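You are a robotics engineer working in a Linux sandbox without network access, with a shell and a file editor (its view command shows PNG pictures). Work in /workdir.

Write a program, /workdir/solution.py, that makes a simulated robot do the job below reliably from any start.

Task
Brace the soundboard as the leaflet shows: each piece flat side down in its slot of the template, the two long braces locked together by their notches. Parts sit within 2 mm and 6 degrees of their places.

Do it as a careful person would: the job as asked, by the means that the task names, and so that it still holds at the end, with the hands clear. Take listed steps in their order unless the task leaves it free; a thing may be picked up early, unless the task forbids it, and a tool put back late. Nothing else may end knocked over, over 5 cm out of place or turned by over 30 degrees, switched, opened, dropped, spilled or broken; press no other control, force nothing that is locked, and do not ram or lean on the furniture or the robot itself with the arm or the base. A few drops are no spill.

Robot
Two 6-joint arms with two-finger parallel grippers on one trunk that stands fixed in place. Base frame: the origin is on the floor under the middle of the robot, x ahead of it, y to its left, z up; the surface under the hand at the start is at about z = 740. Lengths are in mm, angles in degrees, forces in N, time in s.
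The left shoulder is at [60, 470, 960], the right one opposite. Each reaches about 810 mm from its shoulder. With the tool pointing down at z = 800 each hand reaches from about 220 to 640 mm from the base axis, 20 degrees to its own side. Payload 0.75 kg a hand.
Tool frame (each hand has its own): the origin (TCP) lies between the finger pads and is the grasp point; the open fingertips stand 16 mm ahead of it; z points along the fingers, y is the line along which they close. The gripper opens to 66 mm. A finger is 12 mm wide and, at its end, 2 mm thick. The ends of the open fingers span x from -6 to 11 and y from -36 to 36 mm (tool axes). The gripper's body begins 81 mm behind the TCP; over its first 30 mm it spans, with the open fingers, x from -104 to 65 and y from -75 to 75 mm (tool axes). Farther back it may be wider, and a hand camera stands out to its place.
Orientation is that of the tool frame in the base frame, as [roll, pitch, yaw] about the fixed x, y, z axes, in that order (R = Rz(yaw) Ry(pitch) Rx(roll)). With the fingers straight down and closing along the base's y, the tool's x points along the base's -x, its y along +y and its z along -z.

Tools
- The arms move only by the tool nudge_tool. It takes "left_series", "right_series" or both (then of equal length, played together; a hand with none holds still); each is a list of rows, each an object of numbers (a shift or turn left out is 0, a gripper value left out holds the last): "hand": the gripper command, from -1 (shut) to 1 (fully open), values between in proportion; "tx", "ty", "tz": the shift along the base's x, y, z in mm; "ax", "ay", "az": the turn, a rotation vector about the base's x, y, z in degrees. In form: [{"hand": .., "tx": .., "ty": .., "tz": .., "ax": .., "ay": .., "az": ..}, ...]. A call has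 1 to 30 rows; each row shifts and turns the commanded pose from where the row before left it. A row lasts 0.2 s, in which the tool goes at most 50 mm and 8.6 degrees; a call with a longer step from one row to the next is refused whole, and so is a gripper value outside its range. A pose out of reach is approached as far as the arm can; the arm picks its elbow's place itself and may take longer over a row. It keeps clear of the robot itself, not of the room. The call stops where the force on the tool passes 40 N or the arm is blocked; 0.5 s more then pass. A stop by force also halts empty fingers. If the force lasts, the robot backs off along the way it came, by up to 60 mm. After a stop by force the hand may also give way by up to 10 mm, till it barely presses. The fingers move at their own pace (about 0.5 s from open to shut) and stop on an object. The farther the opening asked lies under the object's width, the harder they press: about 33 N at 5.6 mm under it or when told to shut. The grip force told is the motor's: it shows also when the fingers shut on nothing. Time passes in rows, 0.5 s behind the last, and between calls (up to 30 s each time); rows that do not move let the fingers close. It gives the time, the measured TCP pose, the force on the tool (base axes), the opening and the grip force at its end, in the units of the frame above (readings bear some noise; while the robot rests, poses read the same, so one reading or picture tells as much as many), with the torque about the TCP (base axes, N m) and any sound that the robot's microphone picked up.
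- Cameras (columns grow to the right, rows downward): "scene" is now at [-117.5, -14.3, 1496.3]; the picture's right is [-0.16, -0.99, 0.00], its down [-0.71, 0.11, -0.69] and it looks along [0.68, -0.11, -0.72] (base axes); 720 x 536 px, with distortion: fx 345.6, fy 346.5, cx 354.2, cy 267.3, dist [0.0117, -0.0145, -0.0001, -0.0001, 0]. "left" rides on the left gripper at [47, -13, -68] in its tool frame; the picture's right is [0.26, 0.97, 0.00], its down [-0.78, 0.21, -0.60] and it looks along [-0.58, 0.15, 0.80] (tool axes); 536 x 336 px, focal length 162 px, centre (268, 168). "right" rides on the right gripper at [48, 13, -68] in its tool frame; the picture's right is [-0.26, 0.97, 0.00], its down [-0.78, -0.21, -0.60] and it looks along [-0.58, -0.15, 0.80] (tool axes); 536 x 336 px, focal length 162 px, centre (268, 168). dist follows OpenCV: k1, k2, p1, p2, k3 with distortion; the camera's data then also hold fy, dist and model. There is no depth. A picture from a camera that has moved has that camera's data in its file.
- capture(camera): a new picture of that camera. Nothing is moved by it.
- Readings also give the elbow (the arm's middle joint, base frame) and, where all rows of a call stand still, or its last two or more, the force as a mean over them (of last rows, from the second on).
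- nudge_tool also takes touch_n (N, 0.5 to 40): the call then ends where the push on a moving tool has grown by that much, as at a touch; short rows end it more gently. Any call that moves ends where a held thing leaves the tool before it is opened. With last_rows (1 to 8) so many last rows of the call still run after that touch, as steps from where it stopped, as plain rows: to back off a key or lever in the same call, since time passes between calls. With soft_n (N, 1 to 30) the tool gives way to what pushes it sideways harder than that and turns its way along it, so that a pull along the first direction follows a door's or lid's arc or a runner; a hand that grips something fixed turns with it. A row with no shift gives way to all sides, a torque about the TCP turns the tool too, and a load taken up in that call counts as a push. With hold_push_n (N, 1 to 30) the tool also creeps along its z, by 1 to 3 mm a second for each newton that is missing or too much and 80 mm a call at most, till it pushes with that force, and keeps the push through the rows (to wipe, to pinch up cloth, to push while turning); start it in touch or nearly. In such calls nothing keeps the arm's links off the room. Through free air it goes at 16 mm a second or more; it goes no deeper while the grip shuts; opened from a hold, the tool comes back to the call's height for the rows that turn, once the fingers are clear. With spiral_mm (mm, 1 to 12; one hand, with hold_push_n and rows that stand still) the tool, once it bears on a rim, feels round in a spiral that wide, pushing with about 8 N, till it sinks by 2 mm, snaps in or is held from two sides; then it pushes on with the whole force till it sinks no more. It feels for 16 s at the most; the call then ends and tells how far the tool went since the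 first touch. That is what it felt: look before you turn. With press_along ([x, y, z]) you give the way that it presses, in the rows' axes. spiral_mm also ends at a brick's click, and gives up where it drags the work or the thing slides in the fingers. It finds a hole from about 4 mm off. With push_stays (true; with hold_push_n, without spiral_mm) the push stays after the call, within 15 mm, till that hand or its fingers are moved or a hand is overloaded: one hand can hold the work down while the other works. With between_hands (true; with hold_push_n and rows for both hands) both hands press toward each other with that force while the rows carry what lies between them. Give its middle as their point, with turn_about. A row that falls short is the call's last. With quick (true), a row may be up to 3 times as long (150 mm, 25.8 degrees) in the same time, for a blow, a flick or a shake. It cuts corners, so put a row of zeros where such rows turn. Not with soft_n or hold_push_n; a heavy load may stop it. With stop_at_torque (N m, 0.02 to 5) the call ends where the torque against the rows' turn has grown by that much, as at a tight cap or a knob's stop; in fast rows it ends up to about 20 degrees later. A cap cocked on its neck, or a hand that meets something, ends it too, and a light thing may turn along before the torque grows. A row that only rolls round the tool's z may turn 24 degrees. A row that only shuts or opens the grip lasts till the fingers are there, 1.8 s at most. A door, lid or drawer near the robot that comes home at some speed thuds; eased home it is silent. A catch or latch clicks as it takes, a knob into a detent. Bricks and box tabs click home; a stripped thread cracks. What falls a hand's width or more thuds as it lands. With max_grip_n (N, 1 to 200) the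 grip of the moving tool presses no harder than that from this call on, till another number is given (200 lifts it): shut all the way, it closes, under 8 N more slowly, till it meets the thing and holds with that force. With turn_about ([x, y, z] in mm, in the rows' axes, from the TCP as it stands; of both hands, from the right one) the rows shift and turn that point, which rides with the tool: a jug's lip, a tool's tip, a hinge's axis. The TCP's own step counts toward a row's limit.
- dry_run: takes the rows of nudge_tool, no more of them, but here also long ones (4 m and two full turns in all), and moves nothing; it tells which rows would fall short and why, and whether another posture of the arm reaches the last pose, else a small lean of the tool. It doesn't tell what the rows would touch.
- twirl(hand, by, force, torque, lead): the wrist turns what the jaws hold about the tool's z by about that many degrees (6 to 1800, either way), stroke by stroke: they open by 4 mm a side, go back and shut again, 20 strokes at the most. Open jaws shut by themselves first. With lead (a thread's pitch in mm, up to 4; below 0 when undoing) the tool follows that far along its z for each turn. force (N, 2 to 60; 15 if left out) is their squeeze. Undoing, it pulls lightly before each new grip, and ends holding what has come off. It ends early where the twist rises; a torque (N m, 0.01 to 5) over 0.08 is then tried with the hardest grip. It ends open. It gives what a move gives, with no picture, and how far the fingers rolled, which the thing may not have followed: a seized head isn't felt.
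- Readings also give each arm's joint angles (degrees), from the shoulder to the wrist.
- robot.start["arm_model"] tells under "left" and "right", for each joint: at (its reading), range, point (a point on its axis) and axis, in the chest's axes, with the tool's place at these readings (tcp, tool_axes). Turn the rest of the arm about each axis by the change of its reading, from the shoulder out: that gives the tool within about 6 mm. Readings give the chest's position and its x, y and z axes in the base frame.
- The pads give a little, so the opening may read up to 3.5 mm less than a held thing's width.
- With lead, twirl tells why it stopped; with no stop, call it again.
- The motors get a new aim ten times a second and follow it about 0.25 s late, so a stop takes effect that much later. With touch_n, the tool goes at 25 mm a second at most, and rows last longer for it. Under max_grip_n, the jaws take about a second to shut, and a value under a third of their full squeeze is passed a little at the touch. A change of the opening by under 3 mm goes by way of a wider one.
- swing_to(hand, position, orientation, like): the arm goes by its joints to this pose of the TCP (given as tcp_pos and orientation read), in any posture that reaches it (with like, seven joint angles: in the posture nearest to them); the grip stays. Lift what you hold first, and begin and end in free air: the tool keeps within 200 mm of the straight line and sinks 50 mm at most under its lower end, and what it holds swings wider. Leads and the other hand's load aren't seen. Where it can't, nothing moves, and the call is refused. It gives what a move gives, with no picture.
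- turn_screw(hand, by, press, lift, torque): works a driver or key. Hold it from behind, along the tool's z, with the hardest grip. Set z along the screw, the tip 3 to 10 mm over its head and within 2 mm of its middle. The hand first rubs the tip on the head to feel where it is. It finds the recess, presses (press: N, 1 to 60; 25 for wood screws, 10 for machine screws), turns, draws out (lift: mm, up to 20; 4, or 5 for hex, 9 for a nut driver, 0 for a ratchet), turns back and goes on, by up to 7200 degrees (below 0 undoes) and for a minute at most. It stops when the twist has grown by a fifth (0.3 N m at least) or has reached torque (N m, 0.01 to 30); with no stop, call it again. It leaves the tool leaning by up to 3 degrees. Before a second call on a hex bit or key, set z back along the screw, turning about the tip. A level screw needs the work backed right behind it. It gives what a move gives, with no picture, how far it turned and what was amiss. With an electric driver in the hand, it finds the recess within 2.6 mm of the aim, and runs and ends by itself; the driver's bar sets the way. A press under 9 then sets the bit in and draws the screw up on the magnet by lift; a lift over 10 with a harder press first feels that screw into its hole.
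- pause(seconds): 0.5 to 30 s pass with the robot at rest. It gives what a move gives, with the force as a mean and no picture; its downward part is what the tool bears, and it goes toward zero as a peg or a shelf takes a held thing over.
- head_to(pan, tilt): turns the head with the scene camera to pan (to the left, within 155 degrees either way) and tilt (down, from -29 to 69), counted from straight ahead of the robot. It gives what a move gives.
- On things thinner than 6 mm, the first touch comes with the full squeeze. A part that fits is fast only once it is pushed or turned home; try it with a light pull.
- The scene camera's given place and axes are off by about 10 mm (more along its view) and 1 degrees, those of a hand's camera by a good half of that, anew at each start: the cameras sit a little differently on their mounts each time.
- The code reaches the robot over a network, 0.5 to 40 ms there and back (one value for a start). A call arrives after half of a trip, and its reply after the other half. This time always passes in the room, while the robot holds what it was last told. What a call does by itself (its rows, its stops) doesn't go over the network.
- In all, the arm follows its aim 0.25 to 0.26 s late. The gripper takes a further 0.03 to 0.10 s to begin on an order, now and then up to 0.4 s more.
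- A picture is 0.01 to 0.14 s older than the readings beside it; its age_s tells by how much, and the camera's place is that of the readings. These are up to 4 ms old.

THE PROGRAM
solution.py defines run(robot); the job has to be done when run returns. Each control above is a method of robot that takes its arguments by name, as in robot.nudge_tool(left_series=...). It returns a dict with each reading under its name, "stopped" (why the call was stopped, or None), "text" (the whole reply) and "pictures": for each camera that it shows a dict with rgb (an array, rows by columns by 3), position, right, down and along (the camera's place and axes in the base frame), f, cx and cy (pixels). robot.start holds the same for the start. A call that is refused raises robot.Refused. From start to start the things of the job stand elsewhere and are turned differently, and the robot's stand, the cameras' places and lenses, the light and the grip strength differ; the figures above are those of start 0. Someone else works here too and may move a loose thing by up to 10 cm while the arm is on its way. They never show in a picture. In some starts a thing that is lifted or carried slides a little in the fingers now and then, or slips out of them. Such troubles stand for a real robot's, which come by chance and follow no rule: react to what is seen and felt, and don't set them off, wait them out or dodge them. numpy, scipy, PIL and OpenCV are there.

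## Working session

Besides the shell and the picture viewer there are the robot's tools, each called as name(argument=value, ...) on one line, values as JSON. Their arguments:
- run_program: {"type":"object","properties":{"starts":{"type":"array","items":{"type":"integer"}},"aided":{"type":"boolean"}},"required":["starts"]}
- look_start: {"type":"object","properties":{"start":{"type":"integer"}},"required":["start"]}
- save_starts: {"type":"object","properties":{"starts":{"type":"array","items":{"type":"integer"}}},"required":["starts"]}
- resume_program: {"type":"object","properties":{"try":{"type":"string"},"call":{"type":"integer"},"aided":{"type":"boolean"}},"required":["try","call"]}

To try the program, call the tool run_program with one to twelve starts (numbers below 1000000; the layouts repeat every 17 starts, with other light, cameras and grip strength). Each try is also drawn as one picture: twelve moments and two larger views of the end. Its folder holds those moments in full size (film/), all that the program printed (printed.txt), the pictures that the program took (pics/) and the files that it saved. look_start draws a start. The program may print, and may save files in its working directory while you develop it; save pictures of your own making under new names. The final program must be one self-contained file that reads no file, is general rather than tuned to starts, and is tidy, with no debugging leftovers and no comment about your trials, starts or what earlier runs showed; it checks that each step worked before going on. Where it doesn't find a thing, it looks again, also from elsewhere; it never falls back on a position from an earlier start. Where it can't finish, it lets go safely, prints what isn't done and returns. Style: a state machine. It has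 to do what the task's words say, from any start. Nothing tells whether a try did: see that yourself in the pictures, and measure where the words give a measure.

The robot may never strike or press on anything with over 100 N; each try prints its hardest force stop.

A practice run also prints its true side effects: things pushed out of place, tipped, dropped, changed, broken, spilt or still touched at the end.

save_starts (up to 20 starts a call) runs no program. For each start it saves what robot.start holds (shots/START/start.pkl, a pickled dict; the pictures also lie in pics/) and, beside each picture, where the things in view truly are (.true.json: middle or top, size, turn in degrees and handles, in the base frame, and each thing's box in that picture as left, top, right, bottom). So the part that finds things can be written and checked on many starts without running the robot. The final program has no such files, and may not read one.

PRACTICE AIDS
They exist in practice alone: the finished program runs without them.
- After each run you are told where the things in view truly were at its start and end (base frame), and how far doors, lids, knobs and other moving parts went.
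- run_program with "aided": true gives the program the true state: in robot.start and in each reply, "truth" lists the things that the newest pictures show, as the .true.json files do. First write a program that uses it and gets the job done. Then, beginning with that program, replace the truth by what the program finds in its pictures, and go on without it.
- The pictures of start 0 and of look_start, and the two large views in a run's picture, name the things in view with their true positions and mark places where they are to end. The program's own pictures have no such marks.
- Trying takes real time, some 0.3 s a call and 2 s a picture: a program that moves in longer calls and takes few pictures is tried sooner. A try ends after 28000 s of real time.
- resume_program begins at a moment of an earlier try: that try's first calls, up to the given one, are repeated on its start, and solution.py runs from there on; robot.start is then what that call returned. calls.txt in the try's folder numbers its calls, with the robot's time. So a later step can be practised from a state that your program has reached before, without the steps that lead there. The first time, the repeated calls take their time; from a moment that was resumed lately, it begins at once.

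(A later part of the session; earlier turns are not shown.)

```bash
cd /workdir; wc -l src/*.py; ls tmp | head -100; ls runs | tail -15
```

```text
   108 src/a_geo.py
    46 src/b_kin.py
   141 src/c_view.py
   208 src/d_template.py
    95 src/e_solid.py
   255 src/f_piece.py
   292 src/g_arm.py
   156 src/h_bench.py
   191 src/i_rig.py
   257 src/j_plan.py
   382 src/k_skill.py
   223 src/l_job.py
  2354 total
CAL.pkl
D.pkl
TP.pkl
V.pkl
V4.pkl
VM.pkl
a.txt
b.txt
base.py
build.sh
c2.py
cam.py
crop.py
db.py
dbg.py
dev.py
e1.py
e2.py
e3.py
e30.py
e31.py
e5.py
e6.py
exp1.py
exp2.py
exp3.py
exp4.py
exp5.py
exp6.py
exp7.py
g.py
kin.py
lap.py
lean.py
lf.pkl
lg.sh
m1.py
mont.py
off.py
only.sh
pic.py
pt.py
seg.py
sheet.py
sheet0.png
sheet1.png
sheet2.png
src_v1
src_v2
src_v3
src_v4
src_v5
src_v6
sub.py
t1.py
t10.py
t11.py
t12.py
t13.py
t14.py
t15.py
t16.py
t17.py
t18.py
t19.py
t2.py
t20.py
t21.py
t22.py
t22b.py
t23.py
t24.py
t25.py
t26.py
t3.py
t30.py
t32.py
t33.py
t34.py
t35.py
t4.py
t40.py
t41.py
t42.py
t43.py
t44.py
t45.py
t5.py
t6.py
t7.py
t8.py
t9.py
tb.py
tb2.py
v.png
v2.png
021_start49
021_start65
021_start66
022_start136
022_start137
022_start138
022_start139
022_start140
022_start142
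022_start143
022_start145
022_start146
022_start148
022_start150
022_start151
```

```bash
cd /workdir; cat src/l_job.py
```

```text
# ----------------------------------------------------------------------------
# The job, as a state machine: each state does one step and names the next
# ----------------------------------------------------------------------------

MOST_EFFORT = 24
MOST_ATTEMPTS = 4
MOST_PRESSES = 2
MOST_MENDS = 4
GLANCES = ((0, 50), (-25, 45), (25, 45), (0, 35))


class Job:
    def __init__(self, robot):
        self.rig = Rig(robot)
        self.piece = self.move = self.touching = self.goal = None
        self.effort = self.attempts = self.presses = self.mends = 0
        self.shunned, self.lost = [], []

    def run(self):
        state = self.prepare
        while state:
            try:
                state = state()
            except (Trouble, np.linalg.LinAlgError) as trouble:
                print(f"Setback: {trouble}")
                self.effort += 1
                if isinstance(trouble, Lost) and self.piece in self.rig.standing():
                    self.forget(self.piece)
                state = self.recover if self.effort < MOST_EFFORT + 6 else None
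        print("Not done: " + ", ".join(self.open_slots()) if self.open_slots() else "All pieces are in their slots.")

    def open_slots(self):
        return [name for name in SLOTS if all(piece.slot != name for piece in self.rig.pieces)]

    def forget(self, piece):
        self.rig.pieces.remove(piece)
        self.lost.append(piece)

    def unexplained(self):
        places = self.rig.ground.places()
        for piece in self.rig.pieces:
            places = beside(piece, places)
        return places

    def missing(self):
        kinds = Counter(kind for kind, *_ in SLOTS.values()) - Counter(piece.kind for piece in self.rig.pieces)
        return list(kinds.elements())

    def take_stock(self):
        self.rig.pieces += [piece for piece in survey(self.rig.scene, self.missing(), self.unexplained())
                            if all(norm((piece.pose - other.pose)[:2, 3]) > 12 for other in self.lost)]

    def pinned(self):
        """Whether the piece is the notched brace, with the lapped one lying across it."""
        lapped = self.rig.long_brace("down")
        return (self.piece.shape.notch == "up" and lapped is not None
                and norm(apply(self.piece.pose - lapped.pose, (NOTCH_AT, 0, 0))) < 20)

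    def stays(self, piece, views):
        """Whether a piece still lies well in its slot; if not, it is the next to be seen to."""
        slot, piece.slot = piece.slot, None
        others, self.piece = self.piece, piece
        if seated(self.rig, piece, piece.pose, views, 5.5):
            piece.slot, self.piece = slot, others
            return True
        print(f"Setback: the {piece.kind} has left its slot")
        self.mends, self.presses = self.mends + 1, 0
        return False

    # The states

    def prepare(self):
        rig = self.rig
        if not rig.look_over_bench():
            pan, tilt = GLANCES[self.effort % len(GLANCES)]
            rig.call("head_to", pan=pan, tilt=tilt)
            raise Trouble("the template doesn't show")
        self.take_stock()
        for arm in rig.arms:
            rig.calibrate(arm)
        return self.survey

    def survey(self):
        self.piece = None
        self.rig.look_over_bench()
        self.take_stock()
        return self.choose if self.open_slots() else self.review

    def choose(self):
        """Of the pieces for the next slot, one that has been moved already, or else the handiest."""
        rig, slot = self.rig, self.open_slots()[0]
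        pieces = [piece for piece in rig.pieces if piece.kind == SLOTS[slot][0] and not piece.slot]
        if not pieces or (SLOTS[slot][0] in self.missing() and any(piece.handled for piece in self.lost)):
            return self.search
        pieces = [piece for piece in pieces if piece.handled] or pieces
        self.piece = min(pieces, key=lambda piece: Planner(rig, piece, slot).best()[0]) if pieces[1:] else pieces[0]
        return self.examine

    def search(self):
        kind, found = SLOTS[self.open_slots()[0]][0], list(heaps(self.unexplained()))
        if self.lost:
            found.sort(key=lambda places: np.linalg.norm(places - self.lost[-1].pose[:3, 3], axis=1).min())
        for places in found:
            piece = Piece(kind, shift(*places.mean(0)))
            if hunt(self.rig, piece, places):
                self.rig.pieces.append(piece)
                self.piece, piece.handled = piece, any(lost.handled for lost in self.lost)
                self.lost = [lost for lost in self.lost if not lost.handled]
                return self.examine if piece.shape.notch else self.plan
        self.effort += 6
        raise Trouble(f"the {kind} isn't to be found")

    def examine(self):
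        rig, piece = self.rig, self.piece
        if not piece.shape.thin:
            examine(rig, piece)
        elif not hunt(rig, piece, rig.ground.about(piece.pose[:3, 3], 28)):
            raise Lost(piece)
        return self.plan if piece.kind == SLOTS[self.open_slots()[0]][0] else self.choose

    def plan(self):
        self.effort += 1
        if self.effort > MOST_EFFORT or self.mends > MOST_MENDS:
            return self.finish
        planner = Planner(self.rig, self.piece, self.open_slots()[0], self.shunned)
        self.touching, self.move = planner.touching(), planner.best()[1]
        if self.touching and (self.presses < MOST_PRESSES or not self.move):
            return self.press
        if self.pinned():
            self.piece = self.rig.long_brace("down")
            self.piece.slot, self.move = None, Planner(self.rig, self.piece, self.piece.kind).aside()
        if not self.move:
            self.forget(self.piece)
            raise Trouble(f"no hand can bring the {self.piece.kind} to its slot")
        return self.take

    def press(self):
        self.presses += 1
        self.goal = self.touching[0]
        press_home(self.rig, self.piece, *self.touching)
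        return self.check

    def take(self):
        self.shunned.append(self.move.grip)
        take(self.rig, self.piece, self.move)
        self.shunned.pop()
        self.piece.handled, self.goal = True, self.move.goal
        self.attempts = self.presses = 0
        return self.insert if self.move.slot else self.set_down

    def set_down(self):
        set_down(self.rig, self.move)
        return self.survey

    def insert(self):
        self.attempts += 1
        Insertion(self.rig, self.move, self.attempts - 1).run()
        return self.check

    def check(self):
        rig, piece = self.rig, self.piece
        views = [rig.look(arm) for arm in rig.arms]
        if not seated(rig, piece, self.goal, views, 5.5 if self.presses else 3.5):
            print(f"Setback: the {piece.kind} isn't seated")
            if piece.shape.thin and not self.presses:
                self.shunned.append(self.move.grip)
            if piece.shape.notch == "down":
                self.stays(rig.long_brace("up"), piece.views)
            return self.plan
        piece.slot, troubled = self.open_slots()[0], self.effort > 4
        self.effort, self.presses, self.shunned, self.lost = 0, 0, [], []
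        return self.review if troubled else self.survey

    def review(self):
        """Make sure that nothing has been knocked out of its slot."""
        rig = self.rig
        views = [view for arm in rig.arms for view in rig.tour(arm, OVERVIEWS)]
        if not all(self.stays(piece, views) for slot in SLOTS for piece in rig.pieces if piece.slot == slot):
            return self.plan
        return self.survey if self.open_slots() else self.finish

    def recover(self):
        """Lift the hands off the work, and go on from what they hold."""
        rig = self.rig
        for arm in sorted(rig.arms, key=lambda arm: not arm.load):
            if arm.load and not arm.grips():
                arm.load.pose = arm.pose @ arm.hold
                self.forget(arm.load)
                arm.load = None
            if not arm.load and arm.reading("grasp_force") > 5:
                arm.set_fingers(arm.opening + 7)
            if arm.pose[2, 3] < FLOOR_Z + 45:
                arm.rise(22)
            if not arm.load:
                arm.set_fingers(FULLY_OPEN)
        if any(arm.load for arm in rig.arms):
            again = self.move.slot and self.attempts < MOST_ATTEMPTS and self.effort < MOST_EFFORT
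            return self.insert if again else self.put_aside
        if self.effort > MOST_EFFORT:
            return self.finish
        return self.survey if all(arm.fingertips for arm in rig.arms) else self.prepare

    def put_aside(self):
        """Set down a piece that doesn't go in from this grip; at worst, right where it is."""
        rig, arm = self.rig, self.move.grip.arm
        self.shunned.append(self.move.grip)
        move = Planner(rig, self.piece, self.open_slots()[0], self.shunned).aside(self.move) if self.move.slot else None
        if not move:
            pose, relief = arm.pose @ arm.hold, rig.relief()
            pose = flat_pose(*pose[:3, 3], yaw_of(pose))
            move = self.move._replace(slot=None, goal=raised(pose, -relief.over(relief.known, apply(pose, self.piece.shape.bulk)).min()))
        self.move = move
        return self.set_down

    def finish(self):
        self.effort = max(self.effort, MOST_EFFORT + 1)
        for arm in self.rig.arms:
            self.rig.park(arm)
        return None


def run(robot):
    Job(robot).run()
```

```bash
cd /workdir; cat src/k_skill.py
```

```text
# ----------------------------------------------------------------------------
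# Finding out exactly how a piece lies
# ----------------------------------------------------------------------------

LYING = spread_of(4, 4, 0.7, 1, 0.3, 4)
ANYHOW = spread_of(4, 4, 4, 8, 5, 5)
IN_HAND = spread_of(3, 0.4, 1.5, 0.8, 3, 0.5)
IN_SLOT = spread_of(2, 2, 2, 5, 2, 2)


class Lost(Trouble):
    """A piece isn't where it was thought to be."""

    def __init__(self, piece):
        super().__init__(f"the {piece.kind} isn't where it should be")


def measure(rig, piece, views, expected, spread):
    """The piece's pose by these views, searched for about the expected one."""
    shape, others = piece.shape, rig.neighbours(piece)
    fit = Fit(shape, views, expected, expected, spread, others)
    for seed in range(2):
        if fit.share > 0.85:
            break
        start = settle(shape, views, expected, spread * (1 + 2 * seed), seed=seed)[0]
        fit = max(fit, Fit(shape, views, start, expected, spread, others), key=lambda each: each.worth)
    return fit


def sure(fit, piece):
    if fit.share < 0.55:
        raise Lost(piece)
    return fit


def another_view(rig, piece, spread, views):
    """These views and, where there is a place for it, one more from elsewhere."""
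    arm = rig.nearest(piece.pose[:3, 3])
    rig.park(rig.other(arm))
    view = rig.view_of(arm, piece, spread, lambda camera: all(norm(camera.eye - other.eye) > 70 for other in views))
    return views + [view] if view else views


def credible(fit, ground):
    """Whether much of the outline shows in two views, round something of wood that is no mere label on the board."""
    shape, hits = fit.shape, sorted(map(len, fit.hits))
    underside = apply(fit.pose, shape.bulk[::2])
    return (fit.worth > 0.72 and hits[-2:][0] > 0.35 * len(shape.points) and shape.merit(fit.views, fit.pose[None])[0] > 0.3
            and np.median(underside[:, 2] - ground.floor[ground.cells(underside)]) > -3)


def hunt(rig, piece, places):
    """Look closely for a piece over these places, however it may lie; whether it is there."""
    views, fits = [], []
    for _ in range(3):
        views = another_view(rig, piece, ANYHOW, views)
    for piece.posture in () if not views else (None, FALLEN) if piece.shape.small else (None,):
        found = candidates(piece.shape, views + [rig.scene], places, stances(piece.shape), 4)
        fits += [measure(rig, piece, views, pose, ANYHOW) for pose, _ in found]
    for rank, fit in enumerate(sorted(fits, key=lambda fit: -fit.worth)):
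        piece.pose, piece.posture = fit.pose, fit.shape if fit.shape.fallen else None
        if not rank and fit.worth > 0.8 and not credible(fit, rig.ground):
            views = another_view(rig, piece, fit.spread, views)
            fit = measure(rig, piece, views, fit.pose, ANYHOW)
        if credible(fit, rig.ground):
            piece.pose, piece.views = fit.pose, views
            upright, toward = fit.pose @ inverse(FALLEN.as_upright), shoulder(rig.nearest(fit.pose[:3, 3]).side) - fit.pose[:3, 3]
            if piece.posture and upright[2, 2] > 0.35 and upright[:2, 2] @ toward[:2] > 0:
                piece.pose, piece.posture = upright, HALF_FALLEN
            return True
    return False


def from_the_side(piece, camera):
    x, y, z = apply(inverse(piece.pose), camera.eye)
    return abs(y) > max(0.6 * z, 1.2 * abs(x))


def examine(rig, piece):
    """Look closely at a piece that stands upright; of a long brace, find which way it lies."""
    arm, notch = rig.nearest(piece.pose[:3, 3]), piece.shape.notch
    rig.park(rig.other(arm))
    view = rig.view_of(arm, piece, LYING, lambda camera: not notch or from_the_side(piece, camera))
    if not view:
        raise Lost(piece)
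    fits = [measure(rig, piece, [view], piece.pose @ turn("z", yaw), LYING) for yaw in ((0, 180) if notch else (0,))]
    fit = sure(max(fits, key=lambda each: each.worth), piece)
    piece.pose, piece.views = fit.pose, [view]
    if notch and not any(other.told_apart for other in rig.pieces):
        tell_apart(rig, piece, arm, fit.views[0])


def tell_apart(rig, piece, arm, view):
    """See whether this long brace has its notch on top or below; the other one is of the other kind."""
    def shows_notch(camera):
        return from_the_side(piece, camera) and camera.sees(notch_pixels(camera, piece.pose)).all()

    if not shows_notch(view):
        view = rig.view_of(arm, piece, LYING, shows_notch)
        if not view:
            raise Trouble("the notch can't be looked at")
        view = sure(measure(rig, piece, [view], piece.pose, spread_of(*[0.01] * 6)), piece).views[0]
    above, below = notch_contrasts(view, piece.pose)
    for other in rig.pieces:
        if other.shape.notch:
            other.kind = "notched long brace" if (above > below) == (other is piece) else "lapped long brace"
            other.told_apart = True


def inspect(rig, arm, second_view=lambda spread: None):
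    """Measure how the piece lies in the hand, by the hand's own camera and a second view."""
    piece, own = arm.load, rig.look(arm)
    arm.adopt(own)
    expected = piece.pose = arm.pose @ arm.hold
    fit = measure(rig, piece, [own], expected, IN_HAND)
    view = second_view(fit.spread)
    if view:
        fit = measure(rig, piece, [own, view], expected, IN_HAND)
    arm.adopt(sure(fit, piece).views[0])
    piece.pose, arm.hold = fit.pose, inverse(arm.pose) @ fit.pose


def seated(rig, piece, goal, views, most_roll):
    """Whether a piece lies flat on the floor of its slot; more views are taken till that is clear."""
    for more in (2, 1, 0):
        fit = measure(rig, piece, views, goal, IN_SLOT)
        along, across, heights, roll = misfit(piece.shape, fit.pose, goal)
        debug_check(piece, fit, goal, max(along, across), heights)
        clear = fit.share > 0.55 and (piece.shape.blur(fit.spread) < 0.75 or not more)
        if clear and max(along, across) < 1.8 and heights[-1] < 1.4 and roll < most_roll:
            piece.pose = goal
            return True
        if more:
            views = another_view(rig, piece, fit.spread if fit.share > 0.55 else IN_SLOT, views)
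    piece.pose, piece.views = sure(fit, piece).pose, views
    return False


# ----------------------------------------------------------------------------
# Handling a piece
# ----------------------------------------------------------------------------

def come_over(rig, piece, arm, tool, opening=FULLY_OPEN):
    """Bring a hand over its place on a piece, and measure the piece again with that hand's own camera."""
    rig.park(rig.other(arm))
    if opening < arm.opening - 3:
        arm.set_fingers(opening)
    rig.travel(arm, raised(piece.pose @ tool, 30))
    spread = ANYHOW if piece.views[1:] else LYING
    fit = sure(measure(rig, piece, piece.views + [rig.look(arm)], piece.pose, spread), piece)
    if len(fit.hits[-1]) < 0.5 * fit.shown[-1]:
        raise Lost(piece)
    arm.adopt(fit.views[-1])
    piece.pose, piece.views = fit.pose, []


def close_on(rig, piece, grip, approach):
    """Lower the fingers from over a piece, and shut them on it."""
    arm, tool, relief = grip.arm, piece.pose @ approach.tool, rig.relief(piece)
    arm.set_fingers(approach.opening)
    sunk = max(-relief.over(relief.known, apply(tool, finger_points(approach.opening))).min(), 0)
    arm.glide(tool @ shift(z=-16) if grip.last_lean else raised(tool, 16), within=1.5)
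    arm.glide(raised(tool, sunk), pace=4, within=0.9 if grip.low else 1.3, tries=3)
    if sunk:
        arm.press([(tool, NO_FORCE, 3), (tool, 1.5 * DOWN, 2)])
    debug("grasp", rig, arm, tool)
    if not -2.3 < arm.astray(tool)[2] - sunk < (1.6 if grip.low else 3):
        raise Trouble(f"the fingers don't get to their place on the {piece.kind}")
    arm.set_fingers(0)
    arm.span = grip.span
    if not arm.grips():
        raise Trouble(f"the fingers missed the {piece.kind}")


def take(rig, piece, move):
    grip, arm = move.grip, move.grip.arm
    come_over(rig, piece, arm, move.approach.tool, move.approach.opening if grip.by_ends else FULLY_OPEN)
    close_on(rig, piece, grip, move.approach)
    seen = offset(move.approach.tool, inverse(piece.pose) @ arm.pose)
    arm.load, arm.hold = piece, inverse(grip.pose @ twist(seen * [1, 0, 1, 0, 1, 0]))
    if piece.posture is HALF_FALLEN:
        piece.posture = None
    arm.rise(15)


def steady(rig, piece, arm, stations):
    """Hold a piece upright in its slot while the other hand works at these poses; whether there was room for that."""
    way = Planner(rig, piece, piece.slot).steadying(arm, stations)
    path = way and rig.route(arm, raised(piece.pose @ way[1].tool, 30), rig.relief())
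    if path:
        arm.move(path)
        arm.adopt(rig.look(arm))
        close_on(rig, piece, *way)
    return bool(path)


def withdraw(arm, lean=0):
    """Take the hand off a piece; fingers that lean go out along themselves first."""
    if lean:
        arm.glide(arm.pose @ shift(z=-12), pace=2)
    arm.rise(22)
    arm.set_fingers(FULLY_OPEN)


def let_go(arm, pose=None):
    """Open the fingers on a piece that will come to rest at this pose."""
    arm.set_fingers(arm.span + LEAVING_GAP)
    if arm.load:
        debug("opened", arm.rig, arm, pose)
        arm.load.pose, arm.load = pose, None


def set_down(rig, move):
    arm, piece = move.grip.arm, move.grip.arm.load
    tool = move.goal @ tipped(piece.shape, move.lean) @ inverse(arm.hold)
    rig.park(rig.other(arm))
    rig.travel(arm, raised(tool, 14))
    arm.adopt(rig.look(arm))
    arm.glide(raised(tool, 6), pace=3, within=1.5)
    arm.press([(tool, NO_FORCE, 7), (tool, 2.5 * DOWN, 4)])
    debug("down", rig, arm, move.goal)
    arm.ease()
    let_go(arm, move.goal)
    if piece.shape.fallen and move.lean:
        piece.pose, piece.posture = move.goal @ piece.shape.standing_at, None
    withdraw(arm, move.lean)


def press_home(rig, piece, goal, arm, touch):
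    """Bear on a piece that is nearly in its slot with the shut fingertips, and draw it the rest of the way."""
    come_over(rig, piece, arm, touch.tool)
    tool = piece.pose @ touch.tool
    step = (apply(goal, touch.spot) - apply(piece.pose, touch.spot)) * [1, 1, 0]
    if misfit(piece.shape, piece.pose, goal)[3] > 10:
        step = 0.65 * (step @ goal[:3, 1]) * goal[:3, 1]
    arm.set_fingers(0)
    arm.glide(raised(tool, 5), pace=4, within=1)
    arm.press([(tool, NO_FORCE, 6), (tool, 2.5 * DOWN, 3)])
    debug("touch", rig, arm, tool)
    force = 2.5 * DOWN
    if norm(step) > 0.6:
        force = arm.slide(tool, arm.astray(tool) * [1, 1, 0] + step + 0.8 * unit(step), unit(step), force)
    arm.press([(arm.pushing[0], force + 4.5 * DOWN, 4)])
    debug("drawn", rig, arm, tool)
    arm.ease()
    withdraw(arm)


class Insertion:
    """Dips a corner of a piece into its slot, slides it into the slot's corner, and lays the piece flat."""

    def __init__(self, rig, move, attempt):
        self.rig, self.arm, self.goal, self.last_lean = rig, move.grip.arm, move.goal, move.lean
        self.shape, self.attempt, self.steadied = self.arm.load.shape, attempt, False
        relief = rig.relief()
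        rooms = {way: self.room(way, relief) for way in dips(self.shape, inverse(self.arm.hold), move.lean)}
        ways = [way for way in rooms if rooms[way] > 2] or [way for way in rooms if rooms[way] > -3]
        if not ways:
            raise Trouble(f"the {self.arm.load.kind} can't be put in from this grip")
        pointing = 0 if self.shape.thin else (self.goal @ inverse(self.arm.hold))[:3, 2] @ self.goal[:3, 0]
        ways.sort(key=lambda way: -min(rooms[way], 25) - 40 * pointing * np.sign(way[1]))
        if self.shape.notch == "down":
            ways = [max(ways, key=lambda way: norm(self.tool(*way)[:3, 3] - shoulder(rig.other(self.arm).side)))]
        self.lean, self.pitch = ways[attempt % len(ways)]
        self.along, self.across = np.copysign(1, self.pitch) * self.goal[:3, 0], -np.sign(self.lean) * self.goal[:3, 1]
        self.stations = [self.tool(lean, self.pitch, height=height) for lean in (self.lean, move.lean) for height in (0, 23)]
        self.arm.goal = self.goal  # debug

    def room(self, way, relief):
        """The room that this way of dipping leaves the joints; less where the fingers come close to other pieces."""
        low, high = self.tool(*way, (1, 1), 1), self.tool(*way, (2, 2), 13)
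        close = relief.over(relief.known, apply(low, finger_points(self.arm.opening + 3))).min() < -0.5
        return min(self.arm.solve(low)[1], self.arm.solve(high)[1], 1 if close else np.inf)

    def tool(self, lean, pitch, inward=(0, 0), height=0.0):
        """The tool's pose with the piece tipped, and that far from touching the slot's end and its side."""
        end, side = inward + SLOT_DEPTH * np.tan(np.abs([pitch, lean]) * DEG) - SLOT_PLAY
        at = shift(-np.sign(pitch) * end, np.sign(lean) * side, height)
        return self.goal @ at @ tipped(self.shape, lean, pitch) @ inverse(self.arm.hold)

    def hover(self, inward, rim):
        """Bring the piece over the rim, and measure it there."""
        rig, arm = self.rig, self.arm
        rig.park(rig.other(arm))
        rig.travel(arm, self.tool(self.lean, self.pitch, inward, rim + 7))
        inspect(rig, arm, lambda spread: rig.view_of(rig.other(arm), arm.load, spread, stations=self.stations))

    def land(self, inward, rim, floor, weights):
        """Lower the piece with the least weight that gets it down, and slide it to the side.
        Gives the pose and the force that hold it there."""
        arm = self.arm
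        arm.glide(self.tool(self.lean, self.pitch, inward, rim + 3), pace=3, within=0.8)
        debug("hover", self.rig, arm, self.goal)
        if self.shape.thin:
            arm.contact = apply(arm.hold, low_corner(self.shape, self.lean, self.pitch))
        down, step = self.tool(self.lean, self.pitch, inward, floor), inward[1] * self.across
        stations = [(down, NO_FORCE, int(rim - floor) + 5)]
        for weight in weights:
            arm.press(stations + [(down, weight * DOWN, 3)])
            debug("landed", self.rig, arm, self.goal)
            stations = []
            if arm.astray(down)[2] < 0.5:
                break
        return arm.slid(down, step), arm.slide(down, step + 0.2 * self.across, self.across, weight * DOWN)

    def lay_thin(self):
        """Lead one end into the slot's end. The piece then turns flat between the fingers as they come down."""
        self.hover((3.5, 2.2), SLOT_DEPTH)
        arm, force = self.arm, self.land((3.5, 2.2), SLOT_DEPTH, 0.3, (0.5, 1.2, 2))[1]
        level = self.tool(0, self.pitch, (3.5, 0))
        arm.press([(level, force + 1.5 * self.across, 6)])
        force = arm.slide(level, 3.7 * self.along, self.along, force)
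        if not arm.grips():
            raise Trouble(f"the {arm.load.kind} has turned over in the fingers")
        arm.contact = FINGERTIP
        tool = self.tool(0, self.pitch, (THIN_DIP * np.tan(abs(self.pitch) * DEG / 2), 0))
        tool = raised(tool, FLOOR_Z + SLOT_DEPTH - apply(tool, finger_points(arm.opening))[:, 2].min())
        force = force * [1, 1, 0] + 4 * DOWN + 2 * self.along
        arm.press([(tool, force, 9), (tool, force + 2 * DOWN, 3)])
        debug("flat", self.rig, arm, tool @ arm.hold)

    def into_corner(self):
        self.hover((3, 1.8), SLOT_DEPTH)
        arm, (beside_wall, force) = self.arm, self.land((3, 1.8), SLOT_DEPTH, 0.3, [3])
        force = arm.slide(beside_wall, 3.2 * self.along, self.along, force)
        flat = self.tool(self.last_lean and self.lean, 0)
        if self.last_lean:
            arm.press([(flat, force + 2 * DOWN, 8), (flat, 4 * DOWN + (force @ self.across + 1) * self.across, 3)])
        else:
            arm.press([(flat, force + 2 * DOWN + self.along + 1.5 * self.across, 8), (flat, 6 * DOWN, 3)])
        debug("flat", self.rig, arm, self.goal)
        if not self.is_in():
            raise Trouble(f"the {arm.load.kind} didn't go in")

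    def over_notch(self):
        """Lead the lapped brace into the other's notch, feel along till its own takes, and work it down."""
        rig, arm = self.rig, self.arm
        self.hover((0, 1.2), 2 * NOTCH_DEPTH)
        self.steadied = self.attempt < 3 and steady(rig, rig.long_brace("up"), rig.other(arm), self.stations)
        beside_wall, force = self.land((0, 1.2), 2 * NOTCH_DEPTH, 2, [2])

        def sunk():
            return arm.astray(beside_wall)[2] < 2.7

        for along in (0, 1.2, -1.2, 2.4, -2.4, 0):
            if not sunk():
                way = np.sign(along - arm.astray(beside_wall) @ self.along) * self.along
                arm.slide(beside_wall, along * self.along, way, force, sunk)
        if not sunk():
            raise Trouble("the notches don't meet")
        flat = self.tool(0, 0)
        ways = (-0.6 * self.across, self.along, 0.6 * self.across, -self.along)
        arm.press([(flat, 5 * DOWN + 1.5 * self.across, 8)]
                  + [(arm.slid(flat, way), 4 * DOWN + (5 if self.steadied else 3) * way, 4) for way in ways] + [(flat, 6 * DOWN, 3)])
        debug("flat", rig, arm, self.goal)

    def is_in(self):
        """Whether the low edge is seen inside the slot, so that the piece may be let go."""
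        rig, arm = self.rig, self.arm
        inspect(rig, arm, lambda spread: rig.look(rig.other(arm)))
        debug("seen", rig, arm, self.goal)
        along, across, heights, _ = misfit(self.shape, arm.load.pose, self.goal)
        if self.last_lean:
            return heights[0] < 1.4 and heights[1] < 2.2 and along < 2.2 and across < 1.8 + abs(self.last_lean) / 25
        return heights[-1] < 2 and across < 1.8 and along < 3.5

    def run(self):
        arm = self.arm
        if self.shape.thin:
            self.lay_thin()
        elif self.shape.notch == "down":
            self.over_notch()
        else:
            self.into_corner()
        arm.ease(DOWN + 3 * bool(self.last_lean) * self.across)
        let_go(arm, self.goal)
        withdraw(arm, self.last_lean)
        if self.steadied:
            let_go(self.rig.other(arm))
            withdraw(self.rig.other(arm))
```

```bash
cd /workdir; cat src/f_piece.py
```

```text
# ----------------------------------------------------------------------------
# The pieces. A piece's frame lies in the middle of its flat side; x runs along
# it (to the notch, where it has one) and z up. It is known by the outline of
# its upper face, which is the brightest thing about.
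# ----------------------------------------------------------------------------

NOTCH_WIDTH, NOTCH_DEPTH = 9.0, 8.0


class Shape:
    """A bar whose upper face follows a profile of (x, height)."""

    fallen = False

    def __init__(self, width, profile, notch=None):
        self.profile = np.array(profile, float)
        length, self.height = 2 * self.profile[-1, 0], self.profile[:, 1].max()
        self.length, self.width, self.notch = length, width, notch
        self.high = np.array([length / 2, width / 2, self.height])
        self.low = self.high * [-1, -1, 0]
        self.corners = box(self.low, self.high)
        self.bulk = filled(self.corners, (int(length / 6), 3, 2))
        self.small, self.thin = bool(length < 60), bool(length > 60 and self.height < 8)
        self.yaws = 360 if notch or self.fallen else 180
        x, y = np.reshape(np.meshgrid(np.linspace(-0.5, 0.5, int(length)) * length,
                                      np.linspace(-0.5, 0.5, int(width) + 6) * width), (2, -1))
        self.skin = np.c_[x, np.minimum(y, self.flank(x)), self.top(x)]
        along = np.linspace(1.5 - length / 2, length / 2 - 1.5, int(np.clip(length / 2, 24, 110)))
        if notch == "up":
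            along = along[abs(along - NOTCH_AT) > NOTCH_WIDTH / 2 + 1.5]
        across = np.linspace(1.3 - width / 2, self.flank(length / 2) - 1.3, max(5, int(width / 2)))
        rims = [(along, self.flank(along), (self.flank(along - 0.5) - self.flank(along + 0.5), 1)), (along, -width / 2, (0, -1))]
        rims += [(sign * length / 2, across, (sign, 0)) for sign in (1, -1)]
        x, y, ox, oy = np.hstack([np.broadcast_arrays(x, y, *out) for x, y, out in rims])
        rise = (self.top(0.999 * x + 0.01) - self.top(0.999 * x - 0.01)) / 0.02
        self.points = np.c_[x, y, self.top(x)]
        self.faces = unit(np.c_[-rise, 0 * x, 1 + 0 * x])
        self.outwards = unit(np.c_[ox, oy, ox * rise])
        self.tangents = np.cross(self.faces, self.outwards)
        self.at_end = oy == 0
        # For the coarse search: two to four stretches of each side, and the two ends
        stretches = 4 if length > 150 else 2
        group = np.where(self.at_end, 2 * stretches + (ox > 0), (x / length + 0.5) * stretches // 1 + stretches * (oy > 0))
        self.coarse = np.array([np.flatnonzero(group == g)[np.linspace(0, (group == g).sum() - 1, 5).round().astype(int)]
                                for g in range(2 * stretches + 2)])

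    def top(self, x):
        return np.interp(x, *self.profile.T)

    def flank(self, x):
        return self.width / 2

    def showing(self, view, pose, others):
        """The outline's points that ought to show past the other pieces: their numbers, pixels and normals."""
        points, axes = apply(pose, self.points), pose[:3, :3].T
        pixels, normals, scale = view.normals(points, self.tangents @ axes, self.outwards @ axes)
        rays = unit(apply(inverse(pose), view.eye) - self.points)
        keep = ((rays * self.faces).sum(1) > 0.15) & view.sees(pixels)
        keep &= scale * np.where(self.at_end, self.length, self.width) > 2.2
        for other in others:
            back = inverse(other.pose)
            keep &= ~behind_box(other.shape.low - 0.5, other.shape.high + 0.5, apply(back, view.eye), apply(back, points))
        return np.flatnonzero(keep), pixels[keep], normals[keep]

    def contrast(self, view, poses, blur=0.0):
        """For each pose and each stretch of the outline: how far it is paler inside than out, and how much shows."""
        index = self.coarse.ravel()
        step = max(1.3, (1.4 + blur) * norm(poses[0, :3, 3] - view.eye) / view.focal[0])
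        inward = np.minimum(step, np.where(self.at_end, 6, self.width / 2))[index, None]
        points = np.vstack([self.points[index] - inward * self.outwards[index],
                            self.points[index] + (step + 0.5) * self.outwards[index]])
        local = inverse(view.pose) @ poses
        pixels = view.lens(points @ local[:, :3, :3].transpose(0, 2, 1) + local[:, None, :3, 3])
        pale, woody, seen = sample(view.layers(blur), pixels).reshape(len(poses), 2, -1, 3).transpose(3, 1, 0, 2)
        rays = unit(local[:, :3, 3])
        facing = -(rays[:, :, None] * local[:, :3, :3]).sum(1) @ self.faces[index].T
        shows = seen.min(0) * ramp(facing, 0.05, 0.25)
        value = np.tanh((pale[0] - pale[1]) / 0.3)
        value = np.minimum(value, value * woody[0]) * shows
        return [part.reshape(len(poses), -1, 5).mean(2) for part in (value, shows)]

    def merit(self, views, poses, blur=0.0):
        """How well each pose explains the views, from below 0 up to 1."""
        value, shows = np.sum([self.contrast(view, poses, blur) for view in views], axis=0)
        stretches = (value + 0.3 * 0.25) / (shows + 0.25)
        return 0.6 * stretches.mean(1) + 0.4 * stretches.min(1)

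    def blur(self, spread):
        """How unsure the places of the piece's corners are with this spread of its pose, in mm."""
        levers = np.array([self.high[1:].max(), self.high[0], self.high[0]])
        return norm(np.sqrt(np.diag(spread)) * np.r_[1, 1, 1, DEG * levers])

    def doubt(self, camera, pose, spread, others):
        """The blur that would be left after one more view."""
        index, _, normals = self.showing(camera, pose, others)
        slope = camera.slopes(apply(pose, self.points[index]), normals, pose)
        return self.blur(np.linalg.inv(slope.T @ slope / 1.5 ** 2 + np.linalg.inv(spread)))

    def match(self, view, pose, reach, others):
        """The numbers of the outline's points that are found, where, the normals, and how many ought to show."""
        index, pixels, normals = self.showing(view, pose, others)
        places = np.arange(-reach - 1.5, reach + 1.51, 0.25)
        green = sample(view.rgb[..., 1], pixels[:, None] + places[:, None] * normals[:, None])
        bright = np.maximum(green[:, :-12], green[:, 2:-10])
        brightest = bright.max(1, keepdims=True, initial=1)
        fall = (green[:, 4:-8] - green[:, 8:-4]) * ramp(bright / brightest, 0.65, 0.92)
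        place, height = strongest_step(fall, places[6:-6], reach)
        found = height > 7
        return index[found], (pixels + place[:, None] * normals)[found], normals[found], len(index)


class FallenShape(Shape):
    """A piece that has fallen on its side; its flat side faces -y."""

    fallen = True

    def __init__(self, upright):
        self.upright = upright
        super().__init__(upright.height, tapered(upright.length, upright.width))
        self.standing_at = shift(y=-(self.width + self.height) / 2)
        self.as_upright = turn("x", 90) @ shift(y=self.width / 2, z=-self.height / 2)

    def flank(self, x):
        return self.upright.top(x) - self.width / 2

    def half_fallen(self):
        """The upright shape with this outline, for a piece that leans so far that its side is brighter than its top."""
        shape = copy.copy(self.upright)
        shape.points, shape.at_end, shape.coarse = apply(self.as_upright, self.points), self.at_end, self.coarse
        shape.faces, shape.outwards, shape.tangents = np.array([self.faces, self.outwards, self.tangents]) @ self.as_upright[:3, :3].T
        return shape


def tapered(length, height, taper=1.0, end=None):
    half, end = length / 2, end or height
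    return (-half, end), (taper - half, height), (half - taper, height), (half, end)


LONG_PROFILE = ((-146, 4), (-98.5, 12.1), (-59.5, 10), (-13.5, 16), (96, 16), (146, 4))
SHAPES = {
    "bridge plate": Shape(32, tapered(84, 4.4)),
    "notched long brace": Shape(8, LONG_PROFILE, "up"),
    "lapped long brace": Shape(8, LONG_PROFILE, "down"),
    "long tone bar": Shape(8, tapered(196, 13, 42, 4)),
    "short tone bar": Shape(8, tapered(140, 13, 39, 4)),
    "finger brace": Shape(7, tapered(44, 11, 12.4, 4)),
    "flat neck brace": Shape(18, tapered(120, 6)),
    "thick cross bar": Shape(11, tapered(170, 17, 42, 7)),
}
FALLEN = FallenShape(SHAPES["finger brace"])
HALF_FALLEN = FALLEN.half_fallen()


def notch_pixels(camera, pose):
    """Two lines along a long brace: past where a notch on top would show, and past where one below would."""
    side, along = np.sign(apply(inverse(pose), camera.eye)[1]), NOTCH_AT + np.arange(-15, 15.1)
    return camera.project(apply(pose, [[(x, y, z) for x in along] for y, z in ((-2 * side, 16), (4 * side, 2.5))]))


def notch_contrasts(view, pose):
    """How far the colour changes on each of those lines."""
    return [max(min(norm(colours[i - 2:i + 3].mean(0) - colours[i + k - 2:i + k + 3].mean(0)) for k in (-8, 8))
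                for i in range(11, 20)) for colours in np.log(sample(view.rgb, notch_pixels(view, pose)) + 5)]


class Piece:
    """A piece, where it was last seen, and the slot that it has been put in. One that isn't upright has a posture."""

    def __init__(self, kind, pose):
        self.kind, self.pose, self.slot, self.posture = kind, pose, None, None
        self.views, self.told_apart, self.handled = [], False, False

    @property
    def shape(self):
        return self.posture or SHAPES[self.kind]


def candidates(shape, views, places, stances, count):
    """Likely poses of a piece, best first, with their merits. Its middle is over one of the places."""
    view, poses = views[0], []
    pale, woody, seen = view.layers(0).transpose(2, 0, 1)
    across = 2 * int((shape.width + 16) * view.focal[0] / norm(places.mean(0) - view.eye)) + 3
    standing_out = (pale - cv2.erode(blurred(pale, 1), np.ones((across, across))) > 0.3) & (woody > 0.4)
    possible = cv2.dilate((standing_out | (seen < 0.5)).astype(np.float32), np.ones((2, 2)))
    spine = np.linspace(-0.42, 0.42, 9) * shape.length
    spine = np.c_[spine, 0 * spine + shape.flank(spine) / 2 - shape.width / 4, shape.top(spine)]
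    for stance in stances:
        middles = places[sample(possible, view.project(places + [0, 0, apply(stance, spine[4])[2]])) > 0.5]
        for yaw in np.arange(0, shape.yaws, min(8, 400 / shape.length)):
            turned = turn("z", yaw) @ stance
            keep = sample(possible, view.project(middles[:, None] + apply(turned, spine))).mean(1) > 0.85
            poses.append(np.tile(turned, (keep.sum(), 1, 1)))
            poses[-1][:, :3, 3] += middles[keep]
    poses = np.concatenate(poses)
    blur = 2 if len(stances) > 2 else 0
    merits = np.concatenate([shape.merit(views, poses[i:i + 4000], blur) for i in range(0, len(poses), 4000)] + [[]])
    found = []
    while len(found) < count and len(poses) and merits.max() > 0.1:
        best = poses[np.argmax(merits)]
        free = 1.0 if blur else 0.002
        spread = spread_of(2, 1.5, 3 * free, 8 * free, 5 * free, 200 / shape.length)
        found.append(settle(shape, views, best, spread, (2, 2, 1, 1, 1, 0, 0, 0) if blur else (0, 0, 0, 0)))
        near = inverse(best) @ poses
        apart = (abs(near[:, :2, 3]) > [0.3 * shape.length, 8]).any(1) | (abs(near[:, 1, 1]) < 0.94)
        poses, merits = poses[apart], merits[apart]
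    return sorted(found, key=lambda entry: -entry[1])


def settle(shape, views, pose, spread, blurs=(3, 3, 2, 2, 1, 1, 0, 0, 0), seed=0):
    """The best pose about a given one, and its merit. The spread is in the piece's own axes."""
    step = anneal(lambda steps, blur: shape.merit(views, pose @ twists(steps), blur), spread, blurs, seed)
    pose = pose @ twist(step)
    return pose, float(shape.merit(views, pose[None])[0])


class Fit:
    """A piece's pose fitted to the edges in some views, whose own poses may give a little."""

    def __init__(self, shape, views, start, prior, spread, others=(), reaches=(3, 2, 1.5, 1.5)):
        self.shape, self.pose, self.views = shape, start, [copy.copy(view) for view in views]
        size = 6 + 7 * len(views)
        known = block_diag(np.linalg.inv(spread), *[block_diag(np.linalg.inv(view.spread), 25) for view in views])
        swell = np.zeros(len(views))
        for reach in reaches:
            matches = [shape.match(view, self.pose, reach, others) for view in self.views]
            for _ in range(2):
                misses, slopes = zip(*[self.misses(i, *match[:3], swell[i], size) for i, match in enumerate(matches)])
                miss, slope = np.concatenate(misses), np.vstack(slopes)
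                weight = 1 / (1 + (3 * miss / reach) ** 2) ** 2 / 0.4 ** 2
                state = np.concatenate([offset(prior, self.pose)] + [
                    np.r_[offset(given.pose, view.pose), s] for given, view, s in zip(views, self.views, swell)])
                scatter = np.linalg.inv((slope.T * weight) @ slope + known)
                step = -scatter @ (slope.T @ (weight * miss) + known @ state)
                self.pose = self.pose @ twist(step[:6])
                for view, part in zip(self.views, step[6:].reshape(-1, 7)):
                    view.pose = view.pose @ twist(part[:6])
                swell += step[12::7]
        self.spread = scatter[:6, :6]
        self.strain = float(state @ known @ state)
        self.hits = [match[0][abs(miss) < 0.6] for match, miss in zip(matches, misses)]
        self.shown = [match[3] for match in matches]
        self.share = sum(map(len, self.hits)) / max(sum(self.shown), 10)
        self.worth = self.share - 0.004 * self.strain

    def misses(self, number, index, pixels, normals, swell, size):
        view = self.views[number]
        points = apply(self.pose, self.shape.points[index])
        miss = ((view.project(points) - pixels) * normals).sum(1)
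        slope = np.zeros((len(index), size))
        slope[:, :6] = view.slopes(points, normals, self.pose)
        slope[:, 6 + 7 * number:12 + 7 * number] = -view.slopes(points, normals, view.pose)
        slope[:, 12 + 7 * number] = 1
        return miss + swell, slope
```

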